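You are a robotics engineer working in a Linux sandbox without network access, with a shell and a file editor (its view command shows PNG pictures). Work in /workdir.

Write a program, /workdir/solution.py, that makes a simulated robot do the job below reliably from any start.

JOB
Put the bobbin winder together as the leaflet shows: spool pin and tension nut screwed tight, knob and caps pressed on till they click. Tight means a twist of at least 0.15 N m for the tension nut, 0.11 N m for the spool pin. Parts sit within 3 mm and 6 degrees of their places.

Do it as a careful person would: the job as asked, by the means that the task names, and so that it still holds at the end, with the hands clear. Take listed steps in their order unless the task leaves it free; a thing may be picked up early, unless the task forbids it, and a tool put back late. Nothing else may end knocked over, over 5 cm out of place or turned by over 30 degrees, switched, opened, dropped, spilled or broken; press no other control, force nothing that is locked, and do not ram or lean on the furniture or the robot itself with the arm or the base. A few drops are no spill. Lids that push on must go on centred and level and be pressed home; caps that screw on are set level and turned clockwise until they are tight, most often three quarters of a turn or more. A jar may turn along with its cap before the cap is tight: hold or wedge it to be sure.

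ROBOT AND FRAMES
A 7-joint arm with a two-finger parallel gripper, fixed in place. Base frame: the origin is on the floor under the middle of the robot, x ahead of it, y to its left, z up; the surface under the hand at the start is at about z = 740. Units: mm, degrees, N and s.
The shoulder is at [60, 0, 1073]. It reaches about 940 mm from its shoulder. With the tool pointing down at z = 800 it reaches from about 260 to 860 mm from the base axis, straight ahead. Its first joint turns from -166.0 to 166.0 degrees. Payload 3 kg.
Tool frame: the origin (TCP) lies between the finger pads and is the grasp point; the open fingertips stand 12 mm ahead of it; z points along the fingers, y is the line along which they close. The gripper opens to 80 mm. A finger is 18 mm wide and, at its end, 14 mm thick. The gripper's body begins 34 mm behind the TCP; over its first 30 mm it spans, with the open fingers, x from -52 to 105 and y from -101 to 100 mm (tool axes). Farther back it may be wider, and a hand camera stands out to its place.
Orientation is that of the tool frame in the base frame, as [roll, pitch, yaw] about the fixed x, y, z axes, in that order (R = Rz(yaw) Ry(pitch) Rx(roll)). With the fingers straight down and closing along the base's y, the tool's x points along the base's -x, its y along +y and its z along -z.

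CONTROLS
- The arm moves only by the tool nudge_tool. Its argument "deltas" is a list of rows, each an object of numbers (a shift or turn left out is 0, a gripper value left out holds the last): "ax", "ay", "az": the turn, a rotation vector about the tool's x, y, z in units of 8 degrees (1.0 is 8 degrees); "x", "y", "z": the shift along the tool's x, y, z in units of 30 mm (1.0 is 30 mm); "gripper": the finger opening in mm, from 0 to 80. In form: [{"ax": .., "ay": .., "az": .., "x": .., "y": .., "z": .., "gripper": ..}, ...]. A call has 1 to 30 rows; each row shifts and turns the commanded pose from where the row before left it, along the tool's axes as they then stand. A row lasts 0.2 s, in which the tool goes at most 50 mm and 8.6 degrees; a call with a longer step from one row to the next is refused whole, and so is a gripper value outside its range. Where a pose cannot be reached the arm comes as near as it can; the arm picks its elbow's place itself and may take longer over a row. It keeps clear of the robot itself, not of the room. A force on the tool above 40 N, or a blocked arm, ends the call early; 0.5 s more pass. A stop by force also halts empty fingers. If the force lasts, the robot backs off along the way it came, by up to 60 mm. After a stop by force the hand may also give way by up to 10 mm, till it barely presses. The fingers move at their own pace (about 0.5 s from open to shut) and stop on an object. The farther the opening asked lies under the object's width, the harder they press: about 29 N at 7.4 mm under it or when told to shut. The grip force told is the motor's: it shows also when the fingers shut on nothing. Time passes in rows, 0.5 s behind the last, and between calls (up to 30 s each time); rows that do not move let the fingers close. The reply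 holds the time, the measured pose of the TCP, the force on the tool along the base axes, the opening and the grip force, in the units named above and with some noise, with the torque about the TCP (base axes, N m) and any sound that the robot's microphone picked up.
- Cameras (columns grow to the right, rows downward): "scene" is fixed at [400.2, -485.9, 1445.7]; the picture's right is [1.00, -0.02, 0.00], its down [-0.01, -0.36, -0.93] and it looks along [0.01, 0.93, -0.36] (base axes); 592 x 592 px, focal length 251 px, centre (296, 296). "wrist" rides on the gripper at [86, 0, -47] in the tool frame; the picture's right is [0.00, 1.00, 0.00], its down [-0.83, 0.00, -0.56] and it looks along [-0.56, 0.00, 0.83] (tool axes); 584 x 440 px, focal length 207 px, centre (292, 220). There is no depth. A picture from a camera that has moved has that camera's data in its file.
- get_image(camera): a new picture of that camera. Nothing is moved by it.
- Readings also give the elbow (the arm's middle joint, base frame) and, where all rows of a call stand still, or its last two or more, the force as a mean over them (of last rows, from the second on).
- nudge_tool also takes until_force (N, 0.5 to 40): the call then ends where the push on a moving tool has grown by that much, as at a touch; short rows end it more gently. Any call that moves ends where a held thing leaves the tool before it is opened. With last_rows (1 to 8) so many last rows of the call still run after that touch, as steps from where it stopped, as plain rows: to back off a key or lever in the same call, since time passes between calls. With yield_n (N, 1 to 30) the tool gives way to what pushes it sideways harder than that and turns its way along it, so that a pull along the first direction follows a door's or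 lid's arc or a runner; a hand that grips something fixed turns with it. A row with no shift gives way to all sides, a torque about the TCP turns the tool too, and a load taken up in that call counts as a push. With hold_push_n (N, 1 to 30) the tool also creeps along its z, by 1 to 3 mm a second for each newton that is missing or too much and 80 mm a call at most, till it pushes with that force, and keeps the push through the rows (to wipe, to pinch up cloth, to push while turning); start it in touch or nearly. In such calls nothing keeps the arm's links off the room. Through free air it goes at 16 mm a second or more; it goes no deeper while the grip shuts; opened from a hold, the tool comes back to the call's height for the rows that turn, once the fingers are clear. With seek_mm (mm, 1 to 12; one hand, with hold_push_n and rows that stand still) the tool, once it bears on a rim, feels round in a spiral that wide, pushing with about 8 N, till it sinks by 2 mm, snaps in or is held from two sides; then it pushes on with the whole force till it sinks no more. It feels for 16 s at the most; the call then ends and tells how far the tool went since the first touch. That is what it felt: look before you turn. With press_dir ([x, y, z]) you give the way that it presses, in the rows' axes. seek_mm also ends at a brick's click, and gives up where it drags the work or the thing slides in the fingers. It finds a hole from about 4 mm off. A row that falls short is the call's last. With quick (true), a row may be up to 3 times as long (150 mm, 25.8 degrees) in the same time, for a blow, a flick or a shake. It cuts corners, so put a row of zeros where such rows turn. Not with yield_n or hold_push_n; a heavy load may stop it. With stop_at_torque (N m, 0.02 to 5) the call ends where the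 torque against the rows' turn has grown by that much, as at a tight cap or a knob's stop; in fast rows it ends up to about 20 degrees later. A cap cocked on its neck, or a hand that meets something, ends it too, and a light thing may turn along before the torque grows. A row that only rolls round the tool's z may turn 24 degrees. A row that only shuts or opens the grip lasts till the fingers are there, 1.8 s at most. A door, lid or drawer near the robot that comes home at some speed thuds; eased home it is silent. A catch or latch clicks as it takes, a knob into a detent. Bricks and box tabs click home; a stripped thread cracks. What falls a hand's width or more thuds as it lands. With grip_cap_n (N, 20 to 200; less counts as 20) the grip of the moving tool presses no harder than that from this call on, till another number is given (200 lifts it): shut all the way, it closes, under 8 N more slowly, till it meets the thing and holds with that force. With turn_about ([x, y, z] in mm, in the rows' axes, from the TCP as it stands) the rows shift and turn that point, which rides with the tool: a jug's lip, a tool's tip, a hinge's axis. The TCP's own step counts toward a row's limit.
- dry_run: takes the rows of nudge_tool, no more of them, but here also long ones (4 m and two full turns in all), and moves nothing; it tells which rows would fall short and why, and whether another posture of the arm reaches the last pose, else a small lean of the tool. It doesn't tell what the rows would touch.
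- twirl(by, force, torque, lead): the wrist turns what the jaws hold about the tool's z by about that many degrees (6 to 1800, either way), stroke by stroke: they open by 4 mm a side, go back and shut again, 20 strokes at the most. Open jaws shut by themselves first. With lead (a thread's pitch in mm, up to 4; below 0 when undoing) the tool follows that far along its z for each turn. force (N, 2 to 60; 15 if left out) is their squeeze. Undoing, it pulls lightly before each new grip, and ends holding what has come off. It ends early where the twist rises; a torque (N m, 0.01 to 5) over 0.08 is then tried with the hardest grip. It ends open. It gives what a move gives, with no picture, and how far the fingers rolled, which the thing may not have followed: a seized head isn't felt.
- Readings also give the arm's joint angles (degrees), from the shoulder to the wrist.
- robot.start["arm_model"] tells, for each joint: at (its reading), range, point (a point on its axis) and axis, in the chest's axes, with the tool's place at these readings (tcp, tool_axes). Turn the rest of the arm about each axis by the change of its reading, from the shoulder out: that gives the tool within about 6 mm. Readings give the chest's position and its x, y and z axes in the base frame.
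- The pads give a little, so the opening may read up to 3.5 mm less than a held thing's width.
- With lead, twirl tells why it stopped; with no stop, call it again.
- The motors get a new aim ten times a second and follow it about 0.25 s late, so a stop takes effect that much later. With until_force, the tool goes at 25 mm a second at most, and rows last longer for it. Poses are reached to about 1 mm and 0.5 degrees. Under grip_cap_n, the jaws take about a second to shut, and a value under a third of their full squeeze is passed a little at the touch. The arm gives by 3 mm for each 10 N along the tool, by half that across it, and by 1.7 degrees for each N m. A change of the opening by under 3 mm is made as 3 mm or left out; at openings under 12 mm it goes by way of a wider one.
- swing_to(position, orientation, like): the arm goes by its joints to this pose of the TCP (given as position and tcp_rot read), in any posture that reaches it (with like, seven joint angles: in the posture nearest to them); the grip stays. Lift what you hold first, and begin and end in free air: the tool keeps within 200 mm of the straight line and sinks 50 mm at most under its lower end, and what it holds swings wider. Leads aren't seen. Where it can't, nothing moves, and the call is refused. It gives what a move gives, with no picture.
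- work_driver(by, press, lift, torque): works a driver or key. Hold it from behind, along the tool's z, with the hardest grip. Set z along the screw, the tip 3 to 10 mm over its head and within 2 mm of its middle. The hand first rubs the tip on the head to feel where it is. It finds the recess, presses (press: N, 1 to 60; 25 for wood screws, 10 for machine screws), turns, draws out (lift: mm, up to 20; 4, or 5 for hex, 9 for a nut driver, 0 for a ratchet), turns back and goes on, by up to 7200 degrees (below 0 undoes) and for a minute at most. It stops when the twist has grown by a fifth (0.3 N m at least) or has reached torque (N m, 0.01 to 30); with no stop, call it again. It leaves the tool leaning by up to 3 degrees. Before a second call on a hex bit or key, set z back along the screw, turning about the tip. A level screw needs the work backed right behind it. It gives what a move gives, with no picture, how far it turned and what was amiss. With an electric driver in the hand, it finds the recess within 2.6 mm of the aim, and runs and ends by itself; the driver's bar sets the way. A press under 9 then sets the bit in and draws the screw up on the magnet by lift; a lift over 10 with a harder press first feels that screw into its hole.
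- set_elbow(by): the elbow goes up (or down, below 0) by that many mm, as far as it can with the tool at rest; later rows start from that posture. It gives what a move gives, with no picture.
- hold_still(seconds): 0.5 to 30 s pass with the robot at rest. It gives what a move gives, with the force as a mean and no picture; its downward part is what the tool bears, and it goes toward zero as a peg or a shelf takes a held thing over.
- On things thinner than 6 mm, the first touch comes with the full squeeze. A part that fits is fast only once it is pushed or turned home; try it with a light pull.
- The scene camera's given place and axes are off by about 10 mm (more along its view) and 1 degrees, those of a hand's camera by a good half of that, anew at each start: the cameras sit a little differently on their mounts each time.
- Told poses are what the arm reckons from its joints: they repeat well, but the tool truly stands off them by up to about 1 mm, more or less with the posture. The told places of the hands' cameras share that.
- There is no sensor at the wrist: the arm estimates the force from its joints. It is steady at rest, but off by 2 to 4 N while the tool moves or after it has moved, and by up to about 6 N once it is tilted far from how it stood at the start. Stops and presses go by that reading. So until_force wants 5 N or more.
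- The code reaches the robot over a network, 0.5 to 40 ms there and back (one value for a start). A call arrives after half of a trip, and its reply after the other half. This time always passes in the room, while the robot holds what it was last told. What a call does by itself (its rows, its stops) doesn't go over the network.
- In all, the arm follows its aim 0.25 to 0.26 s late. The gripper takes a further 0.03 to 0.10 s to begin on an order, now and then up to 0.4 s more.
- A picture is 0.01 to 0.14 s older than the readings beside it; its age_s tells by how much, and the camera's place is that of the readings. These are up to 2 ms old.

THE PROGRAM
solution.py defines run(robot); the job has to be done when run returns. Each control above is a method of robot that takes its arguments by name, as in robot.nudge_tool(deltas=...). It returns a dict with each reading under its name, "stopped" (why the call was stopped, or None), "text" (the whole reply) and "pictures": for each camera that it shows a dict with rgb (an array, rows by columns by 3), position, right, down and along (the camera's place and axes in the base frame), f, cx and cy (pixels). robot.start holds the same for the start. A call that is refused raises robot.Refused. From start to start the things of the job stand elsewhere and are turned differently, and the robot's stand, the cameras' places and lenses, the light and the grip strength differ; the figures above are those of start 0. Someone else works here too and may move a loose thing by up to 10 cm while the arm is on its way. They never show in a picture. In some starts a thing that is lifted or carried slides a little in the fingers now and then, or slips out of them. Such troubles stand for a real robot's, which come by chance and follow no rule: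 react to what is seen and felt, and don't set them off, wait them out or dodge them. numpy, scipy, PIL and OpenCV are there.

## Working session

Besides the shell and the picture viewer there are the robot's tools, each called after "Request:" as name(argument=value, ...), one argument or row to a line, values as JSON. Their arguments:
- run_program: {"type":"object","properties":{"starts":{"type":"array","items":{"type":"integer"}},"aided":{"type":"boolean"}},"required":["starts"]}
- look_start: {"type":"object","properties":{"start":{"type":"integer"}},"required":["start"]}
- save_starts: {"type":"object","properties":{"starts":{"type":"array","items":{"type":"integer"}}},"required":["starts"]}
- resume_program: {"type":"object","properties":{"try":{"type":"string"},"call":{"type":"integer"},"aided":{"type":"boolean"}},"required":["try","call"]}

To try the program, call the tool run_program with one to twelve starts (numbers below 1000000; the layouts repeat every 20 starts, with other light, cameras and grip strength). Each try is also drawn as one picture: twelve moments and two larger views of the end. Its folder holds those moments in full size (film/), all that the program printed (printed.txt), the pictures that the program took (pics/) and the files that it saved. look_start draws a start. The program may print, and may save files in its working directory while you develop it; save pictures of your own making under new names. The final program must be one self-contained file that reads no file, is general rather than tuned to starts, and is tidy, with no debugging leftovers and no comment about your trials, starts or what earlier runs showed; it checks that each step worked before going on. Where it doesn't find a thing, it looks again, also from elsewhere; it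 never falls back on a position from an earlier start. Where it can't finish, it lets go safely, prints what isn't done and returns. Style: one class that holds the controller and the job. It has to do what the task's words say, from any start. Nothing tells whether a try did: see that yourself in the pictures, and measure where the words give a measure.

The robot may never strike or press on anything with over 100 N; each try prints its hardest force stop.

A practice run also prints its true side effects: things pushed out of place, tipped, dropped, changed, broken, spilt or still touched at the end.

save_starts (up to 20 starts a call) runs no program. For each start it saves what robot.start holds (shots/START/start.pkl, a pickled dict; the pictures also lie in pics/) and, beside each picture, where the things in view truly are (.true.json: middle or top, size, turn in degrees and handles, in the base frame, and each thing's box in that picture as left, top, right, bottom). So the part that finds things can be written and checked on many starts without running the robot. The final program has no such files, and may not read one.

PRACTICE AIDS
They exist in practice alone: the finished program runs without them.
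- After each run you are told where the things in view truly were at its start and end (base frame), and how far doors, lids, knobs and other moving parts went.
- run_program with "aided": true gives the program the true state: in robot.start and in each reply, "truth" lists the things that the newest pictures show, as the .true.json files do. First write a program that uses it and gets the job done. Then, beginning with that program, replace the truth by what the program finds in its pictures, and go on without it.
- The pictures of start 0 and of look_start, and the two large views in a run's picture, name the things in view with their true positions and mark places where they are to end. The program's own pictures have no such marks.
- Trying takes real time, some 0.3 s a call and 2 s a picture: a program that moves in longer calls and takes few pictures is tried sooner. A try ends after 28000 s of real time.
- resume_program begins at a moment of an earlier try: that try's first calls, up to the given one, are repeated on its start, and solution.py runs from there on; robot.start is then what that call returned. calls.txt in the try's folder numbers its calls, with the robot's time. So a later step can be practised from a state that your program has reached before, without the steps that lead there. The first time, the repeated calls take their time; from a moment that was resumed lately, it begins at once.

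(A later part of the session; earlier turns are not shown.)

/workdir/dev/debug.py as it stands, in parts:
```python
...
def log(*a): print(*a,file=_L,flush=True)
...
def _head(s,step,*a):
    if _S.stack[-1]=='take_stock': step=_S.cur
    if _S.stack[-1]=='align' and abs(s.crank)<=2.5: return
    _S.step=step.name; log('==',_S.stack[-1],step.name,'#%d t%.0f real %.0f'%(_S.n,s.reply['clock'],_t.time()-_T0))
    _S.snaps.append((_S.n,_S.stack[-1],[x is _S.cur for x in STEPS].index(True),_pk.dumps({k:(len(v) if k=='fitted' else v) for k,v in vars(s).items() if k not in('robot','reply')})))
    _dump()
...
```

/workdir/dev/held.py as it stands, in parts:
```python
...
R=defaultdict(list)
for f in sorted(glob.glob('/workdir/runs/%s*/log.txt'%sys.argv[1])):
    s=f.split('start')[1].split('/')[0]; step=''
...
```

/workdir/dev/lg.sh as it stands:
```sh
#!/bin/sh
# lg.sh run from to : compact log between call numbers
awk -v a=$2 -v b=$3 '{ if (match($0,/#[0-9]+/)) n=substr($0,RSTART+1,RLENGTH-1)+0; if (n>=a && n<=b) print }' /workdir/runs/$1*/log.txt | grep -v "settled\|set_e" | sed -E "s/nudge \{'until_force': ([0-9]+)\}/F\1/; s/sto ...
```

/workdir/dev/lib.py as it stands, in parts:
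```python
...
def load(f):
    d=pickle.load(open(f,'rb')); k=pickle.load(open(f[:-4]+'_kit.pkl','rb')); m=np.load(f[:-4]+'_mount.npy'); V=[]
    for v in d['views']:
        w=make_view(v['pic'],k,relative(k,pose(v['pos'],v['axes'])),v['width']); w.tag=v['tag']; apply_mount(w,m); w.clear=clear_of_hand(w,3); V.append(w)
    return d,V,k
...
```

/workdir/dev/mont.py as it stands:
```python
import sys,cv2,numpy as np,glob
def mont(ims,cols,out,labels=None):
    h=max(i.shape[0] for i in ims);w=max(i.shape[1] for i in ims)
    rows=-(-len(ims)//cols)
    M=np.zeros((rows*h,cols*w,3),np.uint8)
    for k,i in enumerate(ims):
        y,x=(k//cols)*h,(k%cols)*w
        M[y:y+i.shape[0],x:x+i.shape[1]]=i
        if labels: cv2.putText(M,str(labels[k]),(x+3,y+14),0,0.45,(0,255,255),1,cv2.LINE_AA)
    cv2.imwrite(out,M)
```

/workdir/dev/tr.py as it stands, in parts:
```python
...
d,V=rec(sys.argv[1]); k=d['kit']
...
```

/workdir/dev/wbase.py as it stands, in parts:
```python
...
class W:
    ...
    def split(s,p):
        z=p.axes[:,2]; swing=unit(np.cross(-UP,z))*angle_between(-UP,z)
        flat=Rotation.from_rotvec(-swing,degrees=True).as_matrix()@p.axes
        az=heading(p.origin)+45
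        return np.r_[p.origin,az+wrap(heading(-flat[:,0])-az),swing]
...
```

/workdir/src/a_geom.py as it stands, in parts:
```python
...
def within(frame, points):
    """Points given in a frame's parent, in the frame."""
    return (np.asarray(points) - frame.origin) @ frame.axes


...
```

Request:
run_program(
  starts=[124,127,128,129,134,135,136,137,132,133,138,126],
  aided=true,
)

```text
start 124: the program ran to its end; ended at 1487 s after 962 calls; force stops 3, the hardest at 43 N; side effects: none; picture: runs/021_start124/film.png
truly, at the start (base frame, mm): drive wheel middle [509.0, 304.0, 761.0], turned -45.0 degrees; winder spindle middle [382.0, 219.0, 768.0], turned -45.0 degrees; steel bobbin middle [408.0, 138.0, 753.0], turned 134.0 degrees; tension disc middle [361.0, 481.0, 760.0], turned -45.0 degrees; tension disc middle [400.0, 442.0, 760.0], turned -45.0 degrees; spool felt middle [442.0, 398.0, 760.0], turned -45.0 degrees; orange spool middle [44.0, 475.0, 762.0], turned -28.0 degrees; hub cap middle [296.0, 266.0, 755.0], turned 62.0 degrees; crank knob middle [428.0, 265.0, 764.0], turned 135.0 degrees; tension nut middle [214.0, 512.0, 755.0], turned 108.0 degrees; spool pin middle [284.0, 570.0, 756.0], turned -92.0 degrees; spool cap middle [252.0, 308.0, 755.0], turned 124.0 degrees; folded green t-shirt middle [640.0, 103.0, 771.0], turned -44.0 degrees; folded grey t-shirt middle [644.0, 113.0, 750.0], turned -46.0 degrees
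truly, at the end (base frame, mm): drive wheel middle [356.0, 335.0, 785.0], turned -44.0 degrees; winder spindle middle [316.0, 375.0, 792.0], turned 6.0 degrees; steel bobbin middle [316.0, 375.0, 803.0], turned -37.0 degrees; tension disc middle [268.0, 387.0, 794.0], turned 54.0 degrees; tension disc middle [268.0, 388.0, 797.0], turned 33.0 degrees; tension spring middle [330.0, 540.0, 755.0], turned 34.0 degrees; spool felt middle [441.0, 398.0, 760.0], turned -45.0 degrees; orange spool middle [44.0, 475.0, 762.0], turned -28.0 degrees; hub cap middle [356.0, 335.0, 804.0], turned 132.0 degrees; crank knob middle [381.0, 311.0, 801.0], turned -5.0 degrees; tension nut middle [212.0, 510.0, 755.0], turned 108.0 degrees; spool pin middle [218.0, 608.0, 751.0], turned 30.0 degrees; spool cap middle [251.0, 306.0, 755.0], turned 124.0 degrees; winder base middle [314.0, 377.0, 789.0], turned -45.0 degrees; work board middle [402.0, 466.0, 749.0], turned -45.0 degrees; winder leaflet middle [497.0, 554.0, 881.0], turned -45.0 degrees
drive wheel: the drive wheel has slipped in the fingers
drive wheel: something is in the way of the drive wheel
crank knob: the crank knob has slipped in the fingers
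tension disc: the tension disc has slipped in the fingers
tension disc: the tension disc has slipped in the fingers
tension disc: there is no room for the hand
tension disc: the tension disc is not where it was
tension disc: there is no room for the hand
tension disc: the tension disc is not where it was
tension disc: there is no room for the hand
tension disc: the tension disc is not where it was
Stopped: no way was found to fit the tension disc. Not done: tension disc, tension spring, tension nut, spool pin, spool felt, spool, spool cap.

start 127: the program ran to its end; ended at 885 s after 539 calls; force stops 0; side effects: bw keeper on the floor; picture: runs/021_start127/film.png
truly, at the start (base frame, mm): drive wheel middle [474.0, 410.0, 761.0], turned -45.0 degrees; winder spindle middle [346.0, 325.0, 768.0], turned -45.0 degrees; steel bobbin middle [378.0, 209.0, 745.0], turned 168.0 degrees; tension disc middle [325.0, 587.0, 760.0], turned -45.0 degrees; tension disc middle [364.0, 548.0, 760.0], turned -45.0 degrees; spool felt middle [407.0, 504.0, 760.0], turned -45.0 degrees; orange spool middle [107.0, 487.0, 762.0], turned 115.0 degrees; hub cap middle [203.0, 418.0, 755.0], turned 103.0 degrees; crank knob middle [197.0, 602.0, 757.0], turned -147.0 degrees; tension nut middle [128.0, 545.0, 755.0], turned 156.0 degrees; spool pin middle [263.0, 633.0, 756.0], turned 139.0 degrees; spool cap middle [226.0, 371.0, 747.0], turned -126.0 degrees; folded green t-shirt middle [604.0, 209.0, 771.0], turned -44.0 degrees; folded grey t-shirt middle [609.0, 219.0, 750.0], turned -46.0 degrees; winder base middle [279.0, 484.0, 789.0], turned -45.0 degrees
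truly, at the end (base frame, mm): drive wheel middle [318.0, 437.0, 785.0], turned -46.0 degrees; winder spindle middle [279.0, 478.0, 792.0], turned 28.0 degrees; steel bobbin middle [429.0, 173.0, 745.0], turned 162.0 degrees; tension disc middle [324.0, 581.0, 760.0], turned -46.0 degrees; tension disc middle [362.0, 542.0, 760.0], turned -46.0 degrees; tension spring middle [255.0, 669.0, 755.0], turned 38.0 degrees; spool felt middle [404.0, 497.0, 760.0], turned -46.0 degrees; orange spool middle [104.0, 485.0, 762.0], turned 112.0 degrees; hub cap middle [318.0, 436.0, 804.0], turned 74.0 degrees; crank knob middle [196.0, 598.0, 757.0], turned -148.0 degrees; tension nut middle [126.0, 543.0, 755.0], turned 155.0 degrees; spool pin middle [263.0, 628.0, 756.0], turned 135.0 degrees; winder base middle [276.0, 479.0, 789.0], turned -46.0 degrees; work board middle [366.0, 566.0, 749.0], turned -46.0 degrees; winder leaflet middle [455.0, 653.0, 881.0], turned -46.0 degrees; yellow bobbin middle [-25.0, 729.0, 745.0], turned 135.0 degrees
hub cap: the hub cap has slipped in the fingers
winder spindle: the winder spindle has slipped in the fingers
bobbin: the bobbin has slipped in the fingers
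bobbin: the bobbin is not where it was
bobbin: the fingers have missed the bobbin
bobbin: the bobbin is not where it was
bobbin: the bobbin is not where it was
bobbin: the bobbin is not where it was
Stopped: no way was found to fit the bobbin. Not done: bobbin, crank knob, tension disc, tension disc, tension spring, tension nut, spool pin, spool felt, spool, spool cap.

start 128: the program ran to its end; ended at 2436 s after 1406 calls; force stops 2, the hardest at 42 N; side effects: none; picture: runs/021_start128/film.png
truly, at the start (base frame, mm): drive wheel middle [509.0, 445.0, 761.0], turned -45.0 degrees; winder spindle middle [369.0, 345.0, 768.0], turned -79.0 degrees; steel bobbin middle [296.0, 396.0, 753.0], turned -52.0 degrees; tension disc middle [361.0, 622.0, 760.0], turned -45.0 degrees; tension disc middle [400.0, 583.0, 760.0], turned -45.0 degrees; tension spring middle [252.0, 708.0, 755.0], turned -57.0 degrees; spool felt middle [442.0, 540.0, 760.0], turned -45.0 degrees; orange spool middle [241.0, 750.0, 770.0], turned -129.0 degrees; hub cap middle [260.0, 436.0, 755.0], turned 80.0 degrees; crank knob middle [428.0, 407.0, 764.0], turned 135.0 degrees; tension nut middle [221.0, 651.0, 755.0], turned 11.0 degrees; spool pin middle [159.0, 566.0, 756.0], turned 96.0 degrees; spool cap middle [149.0, 709.0, 752.0], turned -155.0 degrees; winder base middle [315.0, 520.0, 789.0], turned -45.0 degrees; folded green t-shirt middle [640.0, 244.0, 771.0], turned -44.0 degrees; work board middle [403.0, 608.0, 749.0], turned -45.0 degrees
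truly, at the end (base frame, mm): drive wheel middle [355.0, 471.0, 785.0], turned -42.0 degrees; winder spindle middle [313.0, 511.0, 792.0], turned -28.0 degrees; steel bobbin middle [313.0, 511.0, 803.0], turned 62.0 degrees; tension disc middle [266.0, 523.0, 797.0], turned -3.0 degrees; tension disc middle [266.0, 522.0, 794.0], turned -173.0 degrees; spool felt middle [267.0, 583.0, 787.0], turned -11.0 degrees; orange spool middle [267.0, 583.0, 812.0], turned -58.0 degrees; hub cap middle [355.0, 471.0, 804.0], turned 123.0 degrees; crank knob middle [380.0, 448.0, 801.0], turned -133.0 degrees; tension nut middle [265.0, 522.0, 821.0], turned 29.0 degrees; spool cap middle [268.0, 582.0, 842.0], turned 178.0 degrees; winder base middle [312.0, 513.0, 789.0], turned -44.0 degrees; work board middle [400.0, 603.0, 749.0], turned -44.0 degrees; winder leaflet middle [487.0, 691.0, 881.0], turned -44.0 degrees
hub cap: the hub cap has slipped in the fingers
winder spindle: the winder spindle has slipped in the fingers
bobbin: the bobbin has slipped in the fingers
bobbin: the bobbin has slipped in the fingers
crank knob: the crank knob has slipped in the fingers
tension disc: the tension disc has slipped in the fingers
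tension disc: the tension disc has slipped in the fingers
tension disc: there is no room for the hand
tension disc: the arm fell short of its aim (stopped in row 3: the force on the tool passed its limit at 40 N (the readings are from after the stop); the commanded pose is now the measured one)
tension disc: there is no room for the hand
tension disc: the tension disc does not go on its post
spool pin: the spool pin has not come tight
spool felt: the spool felt has slipped in the fingers
spool: the spool has slipped in the fingers
The bobbin winder is assembled.

start 129: the program ran to its end; ended at 2125 s after 1209 calls; force stops 2, the hardest at 43 N; side effects: none; picture: runs/021_start129/film.png
truly, at the start (base frame, mm): drive wheel middle [651.0, 304.0, 761.0], turned -45.0 degrees; winder spindle middle [466.0, 248.0, 768.0], turned 64.0 degrees; steel bobbin middle [565.0, 119.0, 745.0], turned -7.0 degrees; tension disc middle [502.0, 481.0, 760.0], turned -45.0 degrees; tension disc middle [541.0, 442.0, 760.0], turned -45.0 degrees; tension spring middle [334.0, 445.0, 755.0], turned 126.0 degrees; spool felt middle [585.0, 399.0, 760.0], turned -45.0 degrees; orange spool middle [356.0, 594.0, 770.0], turned -131.0 degrees; hub cap middle [601.0, 219.0, 755.0], turned 135.0 degrees; crank knob middle [492.0, 214.0, 757.0], turned -109.0 degrees; tension nut middle [357.0, 528.0, 755.0], turned 75.0 degrees; spool pin middle [449.0, 505.0, 756.0], turned 145.0 degrees; spool cap middle [243.0, 503.0, 755.0], turned -52.0 degrees; winder base middle [456.0, 378.0, 789.0], turned -45.0 degrees; work board middle [544.0, 467.0, 749.0], turned -45.0 degrees; winder leaflet middle [632.0, 554.0, 881.0], turned -45.0 degrees
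truly, at the end (base frame, mm): drive wheel middle [498.0, 332.0, 785.0], turned -45.0 degrees; winder spindle middle [457.0, 372.0, 792.0], turned 127.0 degrees; steel bobbin middle [457.0, 372.0, 803.0], turned 179.0 degrees; tension disc middle [409.0, 384.0, 797.0], turned 40.0 degrees; spool felt middle [412.0, 443.0, 787.0], turned -108.0 degrees; orange spool middle [412.0, 444.0, 812.0], turned -108.0 degrees; hub cap middle [498.0, 332.0, 804.0], turned -105.0 degrees; crank knob middle [522.0, 308.0, 801.0], turned -43.0 degrees; tension nut middle [409.0, 384.0, 821.0], turned 27.0 degrees; spool cap middle [412.0, 444.0, 842.0], turned -70.0 degrees; winder base middle [455.0, 374.0, 789.0], turned -44.0 degrees; work board middle [546.0, 462.0, 749.0], turned -45.0 degrees; winder leaflet middle [635.0, 550.0, 881.0], turned -45.0 degrees; yellow bobbin middle [152.0, 623.0, 745.0], turned 135.0 degrees
drive wheel: the drive wheel has slipped in the fingers
winder spindle: the winder spindle has slipped in the fingers
tension disc: the tension disc has slipped in the fingers
spool pin: the spool pin has not come tight
spool pin: the spool pin has not come tight
spool felt: the spool felt is not where it was
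spool felt: the spool felt is not where it was
spool felt: the spool felt has slipped in the fingers
The bobbin winder is assembled.

start 134: the program ran to its end; ended at 817 s after 453 calls; force stops 0; side effects: none; picture: runs/021_start134/film.png
truly, at the start (base frame, mm): drive wheel middle [509.0, 304.0, 761.0], turned -45.0 degrees; winder spindle middle [382.0, 219.0, 768.0], turned -45.0 degrees; steel bobbin middle [410.0, 118.0, 745.0], turned 81.0 degrees; tension disc middle [361.0, 481.0, 760.0], turned -45.0 degrees; tension disc middle [400.0, 442.0, 760.0], turned -45.0 degrees; tension spring middle [215.0, 358.0, 755.0], turned -132.0 degrees; spool felt middle [442.0, 398.0, 760.0], turned -45.0 degrees; orange spool middle [214.0, 585.0, 770.0], turned -165.0 degrees; hub cap middle [231.0, 302.0, 751.0], turned -80.0 degrees; crank knob middle [428.0, 265.0, 764.0], turned 135.0 degrees; tension nut middle [310.0, 509.0, 755.0], turned -127.0 degrees; spool pin middle [258.0, 517.0, 756.0], turned -39.0 degrees; spool cap middle [185.0, 541.0, 755.0], turned 32.0 degrees; winder base middle [315.0, 378.0, 789.0], turned -45.0 degrees; winder leaflet middle [491.0, 554.0, 881.0], turned -45.0 degrees; work board middle [403.0, 467.0, 749.0], turned -45.0 degrees
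truly, at the end (base frame, mm): drive wheel middle [357.0, 336.0, 785.0], turned -47.0 degrees; winder spindle middle [382.0, 219.0, 768.0], turned -45.0 degrees; steel bobbin middle [410.0, 118.0, 745.0], turned 81.0 degrees; tension disc middle [361.0, 481.0, 760.0], turned -45.0 degrees; tension disc middle [400.0, 442.0, 760.0], turned -45.0 degrees; tension spring middle [215.0, 358.0, 755.0], turned -132.0 degrees; spool felt middle [442.0, 398.0, 760.0], turned -45.0 degrees; orange spool middle [214.0, 586.0, 770.0], turned -165.0 degrees; hub cap middle [307.0, 448.0, 775.0], turned 88.0 degrees; crank knob middle [428.0, 265.0, 764.0], turned 135.0 degrees; tension nut middle [310.0, 509.0, 755.0], turned -127.0 degrees; spool pin middle [259.0, 518.0, 756.0], turned 13.0 degrees; spool cap middle [185.0, 541.0, 755.0], turned 32.0 degrees; winder base middle [315.0, 378.0, 789.0], turned -45.0 degrees; work board middle [403.0, 467.0, 749.0], turned -45.0 degrees; winder leaflet middle [491.0, 554.0, 881.0], turned -45.0 degrees
hub cap: the hub cap has slipped in the fingers
hub cap: the hub cap does not go on its post
hub cap: the hub cap does not go on its post
hub cap: the hub cap does not go on its post
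hub cap: the hub cap does not go on its post
hub cap: the hub cap does not go on its post
Stopped: no way was found to fit the hub cap. Not done: hub cap, winder spindle, bobbin, crank knob, tension disc, tension disc, tension spring, tension nut, spool pin, spool felt, spool, spool cap.

start 135: the program ran to its end; ended at 503 s after 296 calls; force stops 0; side effects: none; picture: runs/021_start135/film.png
truly, at the start (base frame, mm): drive wheel middle [615.0, 339.0, 761.0], turned -45.0 degrees; winder spindle middle [488.0, 255.0, 768.0], turned -45.0 degrees; steel bobbin middle [467.0, 194.0, 745.0], turned 94.0 degrees; tension disc middle [467.0, 516.0, 760.0], turned -45.0 degrees; tension disc middle [506.0, 477.0, 760.0], turned -45.0 degrees; spool felt middle [548.0, 434.0, 760.0], turned -45.0 degrees; orange spool middle [395.0, 303.0, 770.0], turned 103.0 degrees; hub cap middle [526.0, 147.0, 747.0], turned -5.0 degrees; crank knob middle [534.0, 301.0, 764.0], turned 135.0 degrees; tension nut middle [295.0, 517.0, 755.0], turned 56.0 degrees; spool pin middle [385.0, 619.0, 756.0], turned 173.0 degrees; spool cap middle [283.0, 648.0, 747.0], turned -28.0 degrees; folded green t-shirt middle [746.0, 138.0, 771.0], turned -44.0 degrees; folded grey t-shirt middle [750.0, 148.0, 750.0], turned -46.0 degrees
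truly, at the end (base frame, mm): drive wheel middle [463.0, 371.0, 785.0], turned -46.0 degrees; winder spindle middle [488.0, 254.0, 768.0], turned -45.0 degrees; steel bobbin middle [470.0, 199.0, 750.0], turned 82.0 degrees; tension disc middle [467.0, 516.0, 760.0], turned -45.0 degrees; tension disc middle [505.0, 477.0, 760.0], turned -45.0 degrees; tension spring middle [425.0, 525.0, 755.0], turned -118.0 degrees; spool felt middle [548.0, 433.0, 760.0], turned -45.0 degrees; orange spool middle [395.0, 303.0, 770.0], turned 103.0 degrees; hub cap middle [463.0, 371.0, 804.0], turned -25.0 degrees; crank knob middle [534.0, 300.0, 764.0], turned 135.0 degrees; tension nut middle [295.0, 517.0, 755.0], turned 56.0 degrees; spool pin middle [385.0, 619.0, 756.0], turned 173.0 degrees; spool cap middle [283.0, 648.0, 747.0], turned -28.0 degrees; winder base middle [421.0, 413.0, 789.0], turned -45.0 degrees; work board middle [509.0, 502.0, 749.0], turned -45.0 degrees; winder leaflet middle [597.0, 589.0, 881.0], turned -45.0 degrees
hub cap: the hub cap has slipped in the fingers
hub cap: the hub cap is not to be seen
hub cap: the hub cap is not to be seen
hub cap: the hub cap does not go on its post
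hub cap: the hub cap is not to be seen
hub cap: the hub cap is not where it was
Stopped: no way was found to fit the hub cap. Not done: hub cap, winder spindle, bobbin, crank knob, tension disc, tension disc, tension spring, tension nut, spool pin, spool felt, spool, spool cap.

start 136: the program ran to its end; ended at 962 s after 579 calls; force stops 0; side effects: none; picture: runs/021_start136/film.png
truly, at the start (base frame, mm): drive wheel middle [525.0, -145.0, 761.0], turned -90.0 degrees; winder spindle middle [355.0, 64.0, 768.0], turned -141.0 degrees; steel bobbin middle [340.0, -154.0, 753.0], turned -112.0 degrees; tension disc middle [545.0, 85.0, 760.0], turned -90.0 degrees; tension disc middle [545.0, 30.0, 760.0], turned -90.0 degrees; tension spring middle [566.0, 138.0, 755.0], turned 134.0 degrees; spool felt middle [544.0, -31.0, 760.0], turned -90.0 degrees; orange spool middle [526.0, 309.0, 762.0], turned 106.0 degrees; hub cap middle [328.0, -90.0, 752.0], turned 25.0 degrees; crank knob middle [440.0, -115.0, 764.0], turned 90.0 degrees; tension nut middle [351.0, 3.0, 755.0], turned -171.0 degrees; spool pin middle [468.0, 181.0, 756.0], turned -31.0 degrees; spool cap middle [416.0, 275.0, 755.0], turned 154.0 degrees; winder base middle [440.0, 45.0, 789.0], turned -90.0 degrees; work board middle [565.0, 45.0, 749.0], turned -90.0 degrees; winder leaflet middle [689.0, 45.0, 881.0], turned -90.0 degrees
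truly, at the end (base frame, mm): drive wheel middle [438.0, -17.0, 785.0], turned -91.0 degrees; winder spindle middle [353.0, 61.0, 768.0], turned -141.0 degrees; steel bobbin middle [339.0, -157.0, 753.0], turned -112.0 degrees; tension disc middle [543.0, 83.0, 760.0], turned -90.0 degrees; tension disc middle [543.0, 28.0, 760.0], turned -90.0 degrees; tension spring middle [564.0, 136.0, 755.0], turned 134.0 degrees; spool felt middle [570.0, -119.0, 750.0], turned -101.0 degrees; orange spool middle [526.0, 309.0, 762.0], turned 106.0 degrees; hub cap middle [458.0, -152.0, 755.0], turned 121.0 degrees; crank knob middle [439.0, -118.0, 764.0], turned 90.0 degrees; tension nut middle [349.0, 0.0, 755.0], turned -171.0 degrees; spool pin middle [468.0, 180.0, 756.0], turned 32.0 degrees; spool cap middle [414.0, 272.0, 755.0], turned 154.0 degrees; winder base middle [438.0, 43.0, 789.0], turned -90.0 degrees; work board middle [563.0, 43.0, 749.0], turned -90.0 degrees; winder leaflet middle [687.0, 43.0, 881.0], turned -90.0 degrees
drive wheel: the drive wheel has slipped in the fingers
hub cap: the hub cap has slipped in the fingers
hub cap: the hub cap has slipped in the fingers
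hub cap: the hub cap does not go on its post
hub cap: the hub cap does not go on its post
hub cap: the hub cap does not go on its post
hub cap: the hub cap does not go on its post
Stopped: no way was found to fit the hub cap. Not done: hub cap, winder spindle, bobbin, crank knob, tension disc, tension disc, tension spring, tension nut, spool pin, spool felt, spool, spool cap.

start 137: the program ran to its end; ended at 833 s after 529 calls; force stops 0; side effects: bw knob on the floor; picture: runs/021_start137/film.png
truly, at the start (base frame, mm): drive wheel middle [615.0, 269.0, 761.0], turned -45.0 degrees; winder spindle middle [465.0, 181.0, 768.0], turned 149.0 degrees; steel bobbin middle [480.0, 122.0, 750.0], turned 152.0 degrees; tension disc middle [467.0, 445.0, 760.0], turned -45.0 degrees; tension disc middle [506.0, 407.0, 760.0], turned -45.0 degrees; tension spring middle [422.0, 518.0, 755.0], turned 4.0 degrees; spool felt middle [548.0, 363.0, 760.0], turned -45.0 degrees; orange spool middle [156.0, 450.0, 762.0], turned -84.0 degrees; hub cap middle [321.0, 282.0, 751.0], turned 118.0 degrees; crank knob middle [435.0, 211.0, 757.0], turned -50.0 degrees; tension nut middle [272.0, 369.0, 755.0], turned -37.0 degrees; spool pin middle [353.0, 500.0, 756.0], turned 85.0 degrees; spool cap middle [295.0, 517.0, 755.0], turned 115.0 degrees; winder base middle [421.0, 343.0, 789.0], turned -45.0 degrees; winder leaflet middle [597.0, 519.0, 881.0], turned -45.0 degrees; work board middle [509.0, 431.0, 749.0], turned -45.0 degrees
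truly, at the end (base frame, mm): drive wheel middle [463.0, 301.0, 785.0], turned -46.0 degrees; winder spindle middle [423.0, 342.0, 792.0], turned 29.0 degrees; steel bobbin middle [423.0, 342.0, 803.0], turned -95.0 degrees; tension disc middle [467.0, 446.0, 760.0], turned -45.0 degrees; tension disc middle [506.0, 407.0, 760.0], turned -45.0 degrees; tension spring middle [422.0, 519.0, 755.0], turned 4.0 degrees; spool felt middle [548.0, 363.0, 760.0], turned -45.0 degrees; orange spool middle [156.0, 450.0, 762.0], turned -84.0 degrees; hub cap middle [463.0, 301.0, 804.0], turned -138.0 degrees; tension nut middle [272.0, 370.0, 755.0], turned -37.0 degrees; spool pin middle [353.0, 500.0, 756.0], turned 83.0 degrees; spool cap middle [295.0, 517.0, 755.0], turned 115.0 degrees; winder base middle [421.0, 344.0, 789.0], turned -45.0 degrees; work board middle [509.0, 432.0, 749.0], turned -45.0 degrees; winder leaflet middle [597.0, 519.0, 881.0], turned -45.0 degrees; yellow bobbin middle [117.0, 588.0, 745.0], turned 135.0 degrees
drive wheel: the drive wheel has slipped in the fingers
hub cap: the hub cap has slipped in the fingers
winder spindle: the winder spindle has slipped in the fingers
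crank knob: the crank knob is not to be seen
crank knob: the crank knob is not to be seen
crank knob: the crank knob is not to be seen
crank knob: the crank knob is not to be seen
crank knob: the crank knob is not to be seen
crank knob: the crank knob is not to be seen
Stopped: no way was found to fit the crank knob. Not done: crank knob, tension disc, tension disc, tension spring, tension nut, spool pin, spool felt, spool, spool cap.

start 132: the program ran to its end; ended at 2541 s after 1471 calls; force stops 0; side effects: none; picture: runs/021_start132/film.png
truly, at the start (base frame, mm): drive wheel middle [509.0, 304.0, 761.0], turned -45.0 degrees; winder spindle middle [299.0, 268.0, 768.0], turned 171.0 degrees; steel bobbin middle [387.0, 161.0, 753.0], turned 78.0 degrees; tension disc middle [361.0, 481.0, 760.0], turned -45.0 degrees; tension disc middle [400.0, 442.0, 760.0], turned -45.0 degrees; tension spring middle [198.0, 458.0, 755.0], turned -18.0 degrees; spool felt middle [442.0, 398.0, 760.0], turned -45.0 degrees; orange spool middle [193.0, 323.0, 766.0], turned -52.0 degrees; hub cap middle [333.0, 187.0, 747.0], turned 96.0 degrees; crank knob middle [428.0, 265.0, 764.0], turned 135.0 degrees; tension nut middle [234.0, 513.0, 755.0], turned -98.0 degrees; spool pin middle [166.0, 435.0, 756.0], turned 3.0 degrees; spool cap middle [231.0, 593.0, 755.0], turned -25.0 degrees; folded green t-shirt middle [640.0, 103.0, 771.0], turned -44.0 degrees; winder base middle [315.0, 378.0, 789.0], turned -45.0 degrees; folded grey t-shirt middle [644.0, 113.0, 750.0], turned -46.0 degrees
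truly, at the end (base frame, mm): drive wheel middle [357.0, 331.0, 785.0], turned -44.0 degrees; winder spindle middle [315.0, 369.0, 792.0], turned -105.0 degrees; steel bobbin middle [316.0, 369.0, 803.0], turned 122.0 degrees; tension disc middle [267.0, 380.0, 797.0], turned 13.0 degrees; tension spring middle [268.0, 379.0, 806.0], turned 39.0 degrees; spool felt middle [269.0, 440.0, 787.0], turned 38.0 degrees; orange spool middle [268.0, 441.0, 812.0], turned 4.0 degrees; hub cap middle [358.0, 330.0, 804.0], turned 179.0 degrees; crank knob middle [382.0, 307.0, 801.0], turned 173.0 degrees; tension nut middle [267.0, 380.0, 821.0], turned -154.0 degrees; spool cap middle [269.0, 440.0, 842.0], turned 27.0 degrees; winder base middle [314.0, 371.0, 789.0], turned -43.0 degrees; work board middle [402.0, 463.0, 749.0], turned -44.0 degrees; winder leaflet middle [488.0, 551.0, 881.0], turned -44.0 degrees
drive wheel: something is in the way of the drive wheel
hub cap: the hub cap has slipped in the fingers
winder spindle: the winder spindle has slipped in the fingers
bobbin: the bobbin has slipped in the fingers
tension disc: the tension disc has slipped in the fingers
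tension spring: the tension spring has slipped in the fingers
spool pin: the spool pin has not come tight
spool felt: the spool felt has slipped in the fingers
spool felt: there is no room for the hand
spool: the spool has slipped in the fingers
spool cap: the spool cap has slipped in the fingers
spool cap: the spool cap does not go on its post
The bobbin winder is assembled.

start 133: the program ran to its end; ended at 2265 s after 1297 calls; force stops 0; side effects: none; picture: runs/021_start133/film.png
truly, at the start (base frame, mm): drive wheel middle [509.0, 304.0, 761.0], turned -45.0 degrees; winder spindle middle [353.0, 218.0, 768.0], turned 132.0 degrees; steel bobbin middle [279.0, 238.0, 745.0], turned -142.0 degrees; tension disc middle [361.0, 481.0, 760.0], turned -45.0 degrees; tension disc middle [400.0, 442.0, 760.0], turned -45.0 degrees; tension spring middle [270.0, 584.0, 755.0], turned -166.0 degrees; spool felt middle [442.0, 398.0, 760.0], turned -45.0 degrees; orange spool middle [127.0, 452.0, 770.0], turned -1.0 degrees; hub cap middle [494.0, 185.0, 747.0], turned -52.0 degrees; crank knob middle [313.0, 266.0, 757.0], turned 6.0 degrees; tension nut middle [190.0, 480.0, 755.0], turned -1.0 degrees; spool pin middle [294.0, 526.0, 756.0], turned 53.0 degrees; spool cap middle [255.0, 281.0, 753.0], turned -9.0 degrees; winder base middle [315.0, 378.0, 789.0], turned -45.0 degrees; green bobbin middle [-34.0, 578.0, 745.0], turned 135.0 degrees; yellow bobbin middle [11.0, 623.0, 745.0], turned 135.0 degrees
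truly, at the end (base frame, mm): drive wheel middle [357.0, 336.0, 785.0], turned -44.0 degrees; winder spindle middle [316.0, 376.0, 792.0], turned 25.0 degrees; steel bobbin middle [316.0, 375.0, 803.0], turned -56.0 degrees; tension disc middle [268.0, 388.0, 794.0], turned 59.0 degrees; tension disc middle [268.0, 388.0, 797.0], turned 50.0 degrees; tension spring middle [269.0, 387.0, 806.0], turned -109.0 degrees; spool felt middle [271.0, 448.0, 787.0], turned -3.0 degrees; orange spool middle [272.0, 447.0, 812.0], turned -13.0 degrees; hub cap middle [357.0, 336.0, 804.0], turned 78.0 degrees; crank knob middle [381.0, 312.0, 801.0], turned -40.0 degrees; tension nut middle [268.0, 387.0, 821.0], turned 93.0 degrees; spool pin middle [271.0, 448.0, 806.0], turned 118.0 degrees; spool cap middle [264.0, 286.0, 755.0], turned -94.0 degrees; winder base middle [314.0, 377.0, 789.0], turned -44.0 degrees; work board middle [404.0, 467.0, 749.0], turned -45.0 degrees; winder leaflet middle [491.0, 554.0, 881.0], turned -45.0 degrees
drive wheel: the drive wheel has slipped in the fingers
hub cap: the hub cap has slipped in the fingers
crank knob: the crank knob has slipped in the fingers
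crank knob: the arm fell short of its aim (out of reach)
tension spring: the tension spring has slipped in the fingers
spool pin: the spool pin has not come tight
spool pin: the spool pin has not come tight
spool felt: there is no room for the hand
spool felt: there is no room for the hand
spool felt: there is no room for the hand
spool cap: the spool cap has slipped in the fingers
spool cap: the arm fell short of its aim (out of reach)
spool cap: the arm fell short of its aim (out of reach)
spool cap: the arm fell short of its aim (out of reach)
spool cap: the arm fell short of its aim (out of reach)
spool cap: the arm fell short of its aim (out of reach)
Stopped: no way was found to fit the spool cap. Not done: spool cap.

start 138: the program ran to its end; ended at 1015 s after 649 calls; force stops 0; side effects: none; picture: runs/021_start138/film.png
truly, at the start (base frame, mm): drive wheel middle [580.0, 375.0, 761.0], turned -45.0 degrees; winder spindle middle [453.0, 290.0, 768.0], turned -45.0 degrees; steel bobbin middle [324.0, 337.0, 745.0], turned 64.0 degrees; tension disc middle [431.0, 552.0, 760.0], turned -45.0 degrees; tension disc middle [470.0, 513.0, 760.0], turned -45.0 degrees; tension spring middle [243.0, 546.0, 755.0], turned 18.0 degrees; spool felt middle [513.0, 469.0, 760.0], turned -45.0 degrees; orange spool middle [156.0, 469.0, 755.0], turned 130.0 degrees; hub cap middle [395.0, 277.0, 751.0], turned -149.0 degrees; crank knob middle [318.0, 400.0, 757.0], turned -99.0 degrees; tension nut middle [276.0, 566.0, 755.0], turned 135.0 degrees; spool pin middle [325.0, 622.0, 786.0], turned 135.0 degrees; spool cap middle [252.0, 670.0, 753.0], turned -31.0 degrees; winder base middle [385.0, 449.0, 789.0], turned -45.0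 degrees; work board middle [474.0, 537.0, 749.0], turned -45.0 degrees
truly, at the end (base frame, mm): drive wheel middle [428.0, 407.0, 785.0], turned -43.0 degrees; winder spindle middle [387.0, 447.0, 792.0], turned 159.0 degrees; steel bobbin middle [387.0, 447.0, 803.0], turned 158.0 degrees; tension disc middle [329.0, 483.0, 770.0], turned 51.0 degrees; tension disc middle [339.0, 459.0, 794.0], turned 56.0 degrees; tension spring middle [243.0, 546.0, 755.0], turned 18.0 degrees; spool felt middle [513.0, 469.0, 760.0], turned -45.0 degrees; orange spool middle [156.0, 469.0, 755.0], turned 130.0 degrees; hub cap middle [428.0, 407.0, 804.0], turned -96.0 degrees; crank knob middle [452.0, 384.0, 801.0], turned -31.0 degrees; tension nut middle [276.0, 566.0, 755.0], turned 135.0 degrees; spool pin middle [325.0, 622.0, 786.0], turned 135.0 degrees; spool cap middle [252.0, 671.0, 752.0], turned -30.0 degrees; winder base middle [386.0, 449.0, 789.0], turned -45.0 degrees; work board middle [474.0, 537.0, 749.0], turned -45.0 degrees; winder leaflet middle [561.0, 625.0, 881.0], turned -45.0 degrees
hub cap: something is in the way of the hub cap
crank knob: something is in the way of the crank knob
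tension disc: the tension disc has slipped in the fingers
tension disc: there is no room for the hand
tension disc: there is no room for the hand
tension disc: there is no room for the hand
tension disc: there is no room for the hand
tension disc: there is no room for the hand
Stopped: no way was found to fit the tension disc. Not done: tension disc, tension spring, tension nut, spool pin, spool felt, spool, spool cap.

start 126: the program ran to its end; ended at 2423 s after 1358 calls; force stops 0; side effects: none; picture: runs/021_start126/film.png
truly, at the start (base frame, mm): drive wheel middle [438.0, 375.0, 761.0], turned -45.0 degrees; winder spindle middle [290.0, 279.0, 768.0], turned -99.0 degrees; steel bobbin middle [207.0, 318.0, 745.0], turned 16.0 degrees; tension disc middle [290.0, 552.0, 760.0], turned -45.0 degrees; tension disc middle [329.0, 513.0, 760.0], turned -45.0 degrees; tension spring middle [216.0, 619.0, 755.0], turned -36.0 degrees; spool felt middle [371.0, 469.0, 760.0], turned -45.0 degrees; orange spool middle [180.0, 667.0, 770.0], turned 57.0 degrees; hub cap middle [389.0, 290.0, 755.0], turned 135.0 degrees; crank knob middle [188.0, 385.0, 757.0], turned -140.0 degrees; tension nut middle [118.0, 459.0, 755.0], turned 52.0 degrees; spool pin middle [70.0, 494.0, 756.0], turned -138.0 degrees; spool cap middle [127.0, 651.0, 755.0], turned 104.0 degrees; winder base middle [244.0, 449.0, 789.0], turned -45.0 degrees; work board middle [332.0, 537.0, 749.0], turned -45.0 degrees; winder leaflet middle [420.0, 625.0, 881.0], turned -45.0 degrees
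truly, at the end (base frame, mm): drive wheel middle [286.0, 408.0, 785.0], turned -43.0 degrees; winder spindle middle [246.0, 448.0, 792.0], turned -159.0 degrees; steel bobbin middle [246.0, 448.0, 803.0], turned 55.0 degrees; tension disc middle [198.0, 460.0, 794.0], turned 57.0 degrees; tension disc middle [198.0, 460.0, 797.0], turned 51.0 degrees; tension spring middle [198.0, 460.0, 806.0], turned 5.0 degrees; spool felt middle [201.0, 520.0, 787.0], turned 17.0 degrees; orange spool middle [201.0, 520.0, 812.0], turned 69.0 degrees; hub cap middle [286.0, 407.0, 804.0], turned 65.0 degrees; crank knob middle [311.0, 384.0, 801.0], turned -29.0 degrees; tension nut middle [198.0, 460.0, 821.0], turned 94.0 degrees; spool cap middle [201.0, 520.0, 842.0], turned 50.0 degrees; winder base middle [244.0, 450.0, 789.0], turned -45.0 degrees; work board middle [333.0, 538.0, 749.0], turned -45.0 degrees; winder leaflet middle [420.0, 625.0, 881.0], turned -45.0 degrees; yellow bobbin middle [-60.0, 694.0, 745.0], turned 135.0 degrees
drive wheel: the drive wheel has slipped in the fingers
drive wheel: the drive wheel has slipped in the fingers
hub cap: the hub cap has slipped in the fingers
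winder spindle: the winder spindle has slipped in the fingers
bobbin: the bobbin has slipped in the fingers
tension spring: the fingers have missed the tension spring
tension spring: the tension spring has slipped in the fingers
tension nut: the tension nut has slipped in the fingers
tension nut: something is in the way of the tension nut
spool pin: the spool pin has slipped in the fingers
spool: the spool has slipped in the fingers
The bobbin winder is assembled.
```

```bash
cd /workdir; cat dev/tr.py; cat > dev/drop_report.py <<'E'
# for each drop: where it was let go, where it ended (truth, kit frame), what the survey said
from lib import *
import re
TN={'bobbin':'steel bobbin','spool':'orange spool'}
for f in sorted(glob.glob('/workdir/runs/%s*/log.txt'%sys.argv[1])):
    run=f.split('/')[-2]; d=pickle.load(open(f.replace('log.txt','rec.pkl'),'rb')); V=d['views']; L=open(f).read().split('\n')
    for i,l in enumerate(L):
        m=re.match(r"!! #(\d+) (\w+) RuntimeError\('the (.*) has slipped",l)
        if not m or m.group(2)=='put_on': continue
        n,name=int(m.group(1)),m.group(3)
        S=[v for v in V if v['n']>n and 'take_stock' in v['tag']][:12]
        if not S: continue
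        T={}
        for v in S:
            for t in v['truth'] or []:
                if t['name']==TN.get(name,name):
                    k=[x for x in t if x in('centre','middle')][0]; c=within(v['kit'],t[k]); T[tuple(np.round(c/15))]=(c,t.get('size'))
        sv=next((x for x in L[i:] if x.startswith('survey')),'')
        seen=[x for x in sv.split(' ',2)[2].split('; ') if x.startswith(name.split()[-1]+' ')]
        nxt=next((x for x in L[i+2:] if x.startswith('!!') or x.startswith('  gap')),'')
        print(run[-3:],n,'%-14s'%name,'; '.join('%s'%c.round(0) for c,s in list(T.values())[-2:]),'|',*seen,'|',re.sub(r".*Error\('|q \[.*","",nxt)[:40])
E
python3 dev/drop_report.py 021
```

```text
from lib import *
d,V=rec(sys.argv[1]); k=d['kit']
for name in sys.argv[2:]:
    last=None
    for v in V:
        T=[t for t in v.truth or [] if name in t['name']]
        if T:
            cur=[(tuple(within(k,t['centre']).round(0).tolist()),t['tilt'],round(wrap(t['yaw']-heading(k.axes[:,0])))) for t in T]
            if last is None or len(cur)!=len(last) or any(np.abs(np.subtract(a[0],b[0])).max()>1.5 or abs(a[1]-b[1])>1 or abs(wrap(a[2]-b[2]))>1.5 for a,b in zip(cur,last)):
                print(name,v.n,v.step,v.tag.split('/')[:3],cur); last=cur
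124 65 drive wheel    [165.  79.  13.] | wheel 165,79 t1 0.78 | something is in the way of the drive whe
124 327 crank knob     [22. 90. 17.] | knob 24,92 t43 0.38 |   gap 0.89 
124 467 tension disc   [-39. -25.  46.]; [ 14. 108.  12.] | disc 15,107 t1 0.57 disc -163,151 t53 0.42 | the tension disc has slipped in the fing
124 515 tension disc   [-40. -25.  46.]; [-43.  53.  22.] | disc -43,53 t2 0.66 disc -106,151 t46 0.49 |   gap 4.6 
126 62 drive wheel    [96. 68. 32.]; [96. 67. 32.] | wheel 97,69 t14 0.40 | the drive wheel has slipped in the finge
126 113 drive wheel    [97. 70. 32.] | wheel 98,67 t7 0.45 |   gap 0.07 
126 223 hub cap        [189.  -5.  11.] | cap 189,-5 t84 0.53 cap -224,60 t4 0.68 |   gap 1.31 
126 327 winder spindle [-61.  35.  40.] | spindle -61,35 t2 0.61 |   gap -0.24 
126 417 bobbin         [ 66. -78.   5.] | bobbin 66,-77 t1 0.58 |   gap 0.29 
126 731 tension spring [-97. -26.  26.] | spring -96,-25 t98 0.34 |   gap -0.7 
126 830 tension nut    [-97. -71.   7.] | nut -96,-71 t2 0.65 | something is in the way of the tension n
126 1000 spool pin      [-157.  -86.    8.] | pin -156,-86 t97 0.55 |   gap 5.81 
126 1224 spool          [-186.   42.   15.] | spool -185,42 t90 0.59 |   gap -0.13 
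127 103 hub cap        [ -1. -34.  26.] | cap -1,-34 t4 0.56 cap 43,-118 t2 0.80 |   gap 1.34 
127 203 winder spindle [-69.   0.  39.] | spindle -69,0 t2 0.64 |   gap -0.31 
127 294 bobbin         [ 265. -126.   -4.] | bobbin 26,-16 t90 0.22 | the bobbin is not where it was')
128 119 hub cap        [ 21. -99.   7.] | cap 21,-98 t4 0.53 cap -252,17 t36 0.65 |   gap 0.97 
128 207 winder spindle [ 67. -36.  56.] | spindle 67,-36 t1 0.57 |   gap 0.1 
128 295 bobbin         [-63.  25.  25.] | bobbin -63,25 t3 0.65 | the bobbin has slipped in the fingers')
128 347 bobbin         [-63.  23.  25.] | bobbin -62,24 t1 0.64 |   gap 0.49 
128 436 crank knob     [53. 34. 52.] | knob 53,34 t1 0.52 |   gap 1.08 
128 532 tension disc   [-39. 104.  12.]; [-105.   -2.   22.] | disc -105,-2 t2 0.89 disc -39,104 t2 0.58 |   gap 0.75 
128 646 tension disc   [-232.    8.   12.]; [-39. -26.  46.] | disc 85,6 t27 0.27 | there is no room for the hand')
128 1185 spool felt     [-137.   45.    2.]; [-144.   52.    2.] | felt -144,51 t1 0.74 |   gap 0.16 
128 1272 spool          [-215.  110.   22.] | spool -216,111 t5 0.61 |   gap -0.03 
129 65 drive wheel    [84. 62. 31.] | wheel 85,61 t17 0.47 |   gap 0.12 
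129 216 winder spindle [ 99. -85.  20.] | spindle 99,-85 t1 0.60 |   gap 0.16 
129 471 tension disc   [-90. -16.  22.]; [ 16. 105.  12.] | disc -90,-16 t1 0.85 disc 16,104 t2 0.50 |   gap 0.97 
129 1035 spool felt     [-25. 106.  12.] | felt -25,105 t1 0.71 |   gap -0.13 
132 150 hub cap        [-6. 46. 28.] | cap -7,44 t5 0.54 cap -210,91 t3 0.68 |   gap 1.17 
132 244 winder spindle [-67.   3.  41.] | spindle -67,1 t1 0.58 |   gap 0.06 
132 338 bobbin         [-63.  26.  26.] | bobbin -63,25 t1 0.67 |   gap 0.53 
132 472 tension disc   [-81. -15.  23.]; [ 16. 106.  13.] | disc -81,-16 t1 0.87 disc 15,105 t2 0.48 |   gap 0.92 
132 647 tension spring [-74. -10.  28.] | spring -74,-12 t5 0.55 |   gap -0.12 
132 964 spool felt     [-18.  85.   3.] | felt -19,83 t1 0.73 | there is no room for the hand')
132 1232 spool          [-124.   51.   27.] | spool -124,49 t50 0.60 |   gap 0.44 
132 1322 spool cap      [-203.   91.    8.] | cap -202,89 t8 0.67 | the spool cap does not go on its post')
133 65 drive wheel    [81. 48. 34.] | wheel 82,51 t14 0.38 |   gap -0.08 
133 171 hub cap        [235.  -4.   7.] | cap 235,-4 t9 0.48 cap 28,-111 t34 0.69 |   gap 1.12 
133 377 crank knob     [158. -57.   9.] | knob 157,-56 t87 0.65 | the arm fell short of its aim (out of re
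133 649 tension spring [-39. -25.  58.] | |   gap -0.07 
134 123 hub cap        [-60.  44.  27.] | cap -60,43 t6 0.54 cap -207,23 t3 0.72 | the hub cap does not go on its post')
135 103 hub cap        [60.  0. 58.] | cap -263,69 t6 0.82 | the hub cap is not to be seen')
136 67 drive wheel    [59.  0. 37.] | wheel 55,-0 t18 0.40 |   gap 0.0 
136 184 hub cap        [58. 82. 11.] | cap 60,84 t29 0.38 cap -229,-24 t4 0.79 | the hub cap has slipped in the fingers')
136 238 hub cap        [-122.  -24.   11.] | cap -122,-24 t90 0.38 cap -230,-24 t3 0.77 | the hub cap does not go on its post')
137 63 drive wheel    [80. 29. 55.] | wheel 80,28 t31 0.62 |   gap 0.02 
137 176 hub cap        [-20.  30.  28.] | cap -20,31 t3 0.52 cap -212,34 t6 0.72 |   gap 1.0 
137 277 winder spindle [117. -67.  21.] | spindle 117,-67 t2 0.54 |   gap -0.6 
138 480 tension disc   [-63. -16.  21.]; [-39. -26.  45.] | disc -63,-17 t4 0.87 | there is no room for the hand')
```

```bash
cd /workdir && echo 124; dev/lg.sh 021_start124 515 640 150 | grep -v "^ #.*nudge g\|F7\|F6" | head -40; echo 127; dev/lg.sh 021_start127 280 420 200 | grep -v "F7\|F6"| head -30; python3 dev/tr.py 021_start127 "spool cap" "steel bobbin" | cut -c1-150
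```

```text
124
 #515 nudge [-55.86 43.85 93.3 ] F [1.3, -0.2, -1.4] w 0.0 stopped in row 10: the held thing left the tool 
!! #515 insert (the tension disc has slipped in the fingers)
 bottom at 61.3
== take_stock tension disc #518 
 plate [ 0.27 0.28 -0.45] -0.10 crank 2.8 q 0.73 (1s)
 kit [314.88 378.71 748.4 ] -45.00223058774976
survey #543 felt 76,104 0.70; spool -260,-124 t3 0.52; nut -166,23 t7 0.66; cap 5,-94 t5 0.76; pin -158,113 t97 0.43; disc -43,53 t2 0.66; disc -106,1
== put_on tension disc #543 
 measured (([-42.99, 53.32, 20.13]), tilt 0.0 head -177 q 0.48, moved, ([ 0.36, 0.35, -0.88]))
 direct cost 1.72 (0s)
 grasp tension disc [-42.99 53.32 32.13] yaw 133 lean 0 in part [-0. 0. 12.] open 38 room [ 0.13 6. 13.78]
 plate [-0.16 -0.12 -0.03] -0.20 crank 2.8 q 0.54 (1s)
 held [ 0.17 0. 12. ] fit [-0.97 -0.05 11.97] tilt 0.3 q 0.75 
 bottom at 26.5
 plate [-0.19 -0.14 -0.02] -0.19 crank 2.8 q 0.64 (1s)
 gap 4.6 q [0.36, 0.67]
== align drive wheel #579 
 plate [ 0.18 -0.36 0.31] -0.06 crank 1.1 q 0.65 (1s)
 gap 0.04 q [0.69, 0.69]
== put_on tension disc #602 
 measured (([-104.53, 148.15, 8.01]), tilt 56.1 head 90 q 0.47, moved, ([ 1.21, -1.06, 1.82]))
 measured (([-104.5 , 148.19, 8.91]), tilt 59.4 head 90 q 0.37, moved, ([0.05, 0.1 , 0.82]))
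 direct cost inf (0s)
 direct cost 1.15 (0s)
 move cost inf (1s)
 drag tension disc [-104.5 149.7 9.8]
!! #614 drag (there is no room for the hand)
== take_stock tension disc #615 
 plate [ 0.08 -0.27 -0.39] -0.16 crank 1.3 q 0.74 (1s)
 kit [314.74 378.47 748.4 ] -45.00223058774976
survey #640 felt 76,104 0.72; spool -261,-123 t2 0.38; nut -166,23 t1 0.64; cap 5,-94 t3 0.71; pin -159,113 t97 0.49; disc -106,152 t52 0.53; spring -
== put_on tension disc #640 
 measured (([-104.26, 151.05, 3.51]), tilt 57.7 head 89 q 0.42, moved, ([ 1.29, 0.28, -2.85]))
 measured (([-104.22, 150.72, 5.33]), tilt 62.0 head 90 q 0.39, moved, ([ 0.03, -0.26, 1.71]))
 direct cost inf (0s)
 direct cost 1.15 (0s)
 move cost inf (4s)
 drag tension disc [-104.21 152.26 6.16]
127
 #280 nudge g37 [ 43. -118.26 41.7 ] F [-0.5, -0.4, -1.2] w 36.9 
 #289 nudge g0 [ 43.07 -117.62 5.2 ] F [-0.8, 0.8, -0.7] w 22.9 
 PRACTICE DROP bobbin
 #294 nudge g32 [ 26.17 -97.18 119.7 ] F [1.0, -1.5, -1.6] w 0.0 {heard: thud, thud}
!! #294 insert (the bobbin has slipped in the fingers)
 bottom at 86.5
 #295 nudge g11 [ 26.17 -97.18 119.7 ] F [0.9, -1.5, -1.6] w 11.1 
 #297 nudge g80 [ 26.39 -97.67 154.8 ] F [0.2, -0.8, -2.5] w 80.0 
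== take_stock bobbin #297 
 plate [-0.01 -0.05 0.15] 0.11 crank -0.6 q 0.86 (0s)
 kit [279.53 484.82 748.5 ] -44.97863013745129
survey #321 felt 76,104 0.75; spool -124,-120 t2 0.59; knob -141,24 t85 0.73; nut -150,-64 t4 0.64; cap 263,-125 t22 0.78; pin -117,93 t99 0.47; bobbin 26,-16 t90 0.22; disc -40,104 t1 0.61; disc 15,1
== put_on bobbin #321 
 measured (([43.05, 2.78, 35.69]), tilt 35.8 head -111 q 0.25, moved, ([15.67, 15.72, -8.5 ]))
 measured None
!! #332 fetch (the bobbin is not where it was)
== take_stock bobbin #333 
 plate [-0.14 -0.16 0.06] 0.10 crank -0.6 q 0.87 (0s)
 kit [279.33 484.81 748.5 ] -44.97863013745129
survey #357 felt 76,104 0.72; spool -124,-120 t1 0.63; knob -141,24 t81 0.75; nut -150,-64 t4 0.62; cap 33,16 t73 0.25; pin -116,93 t99 0.47; bobbin 264,-125 t0 0.61; disc 15,106 t4 0.62; disc -40,105
== put_on bobbin #357 
 measured (([ 264.18, -125.17, -7.95]), tilt 0.0 head -73 q 0.39, moved, ([-0.04, 0.18, 0.46]))
 direct cost 0.92 (0s)
 grasp bobbin [ 264.18 -125.17 5.55] yaw 17 lean 0 in part [-0. 0. 13.5] open 37 room [ 0.95 5.91 13.52]
 #368 nudge g37 [ 264.18 -125.35 37.9 ] F [1.3, -1.2, -1.5] w 36.8 
 #375 nudge g0 [ 264.47 -125.21 5.5 ] F [-1.7, -0.2, -0.7] w 0.0 
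!! #375 take (the fingers have missed the bobbin)
 #376 nudge g11 [ 264.47 -125.21 5.5 ] F [-1.7, -0.2, -0.8] w 11.1 
 #378 nudge g80 [ 264.61 -125.77 40.9 ] F [0.2, 0.8, -0.9] w 80.0 
== take_stock bobbin #378 
spool cap 5  ['calibrate'] [((41.0, -115.0, -2.0), 0, -81)]
spool cap 299 bobbin ['take_stock', 'find_plate_again'] [((296.0, -155.0, -737.0), 85, -92)]
steel bobbin 5  ['calibrate'] [((263.0, -122.0, -4.0), 0, -147)]
steel bobbin 366 bobbin ['put_on', 'fetch'] [((325.0, -112.0, -4.0), 0, -153)]
```

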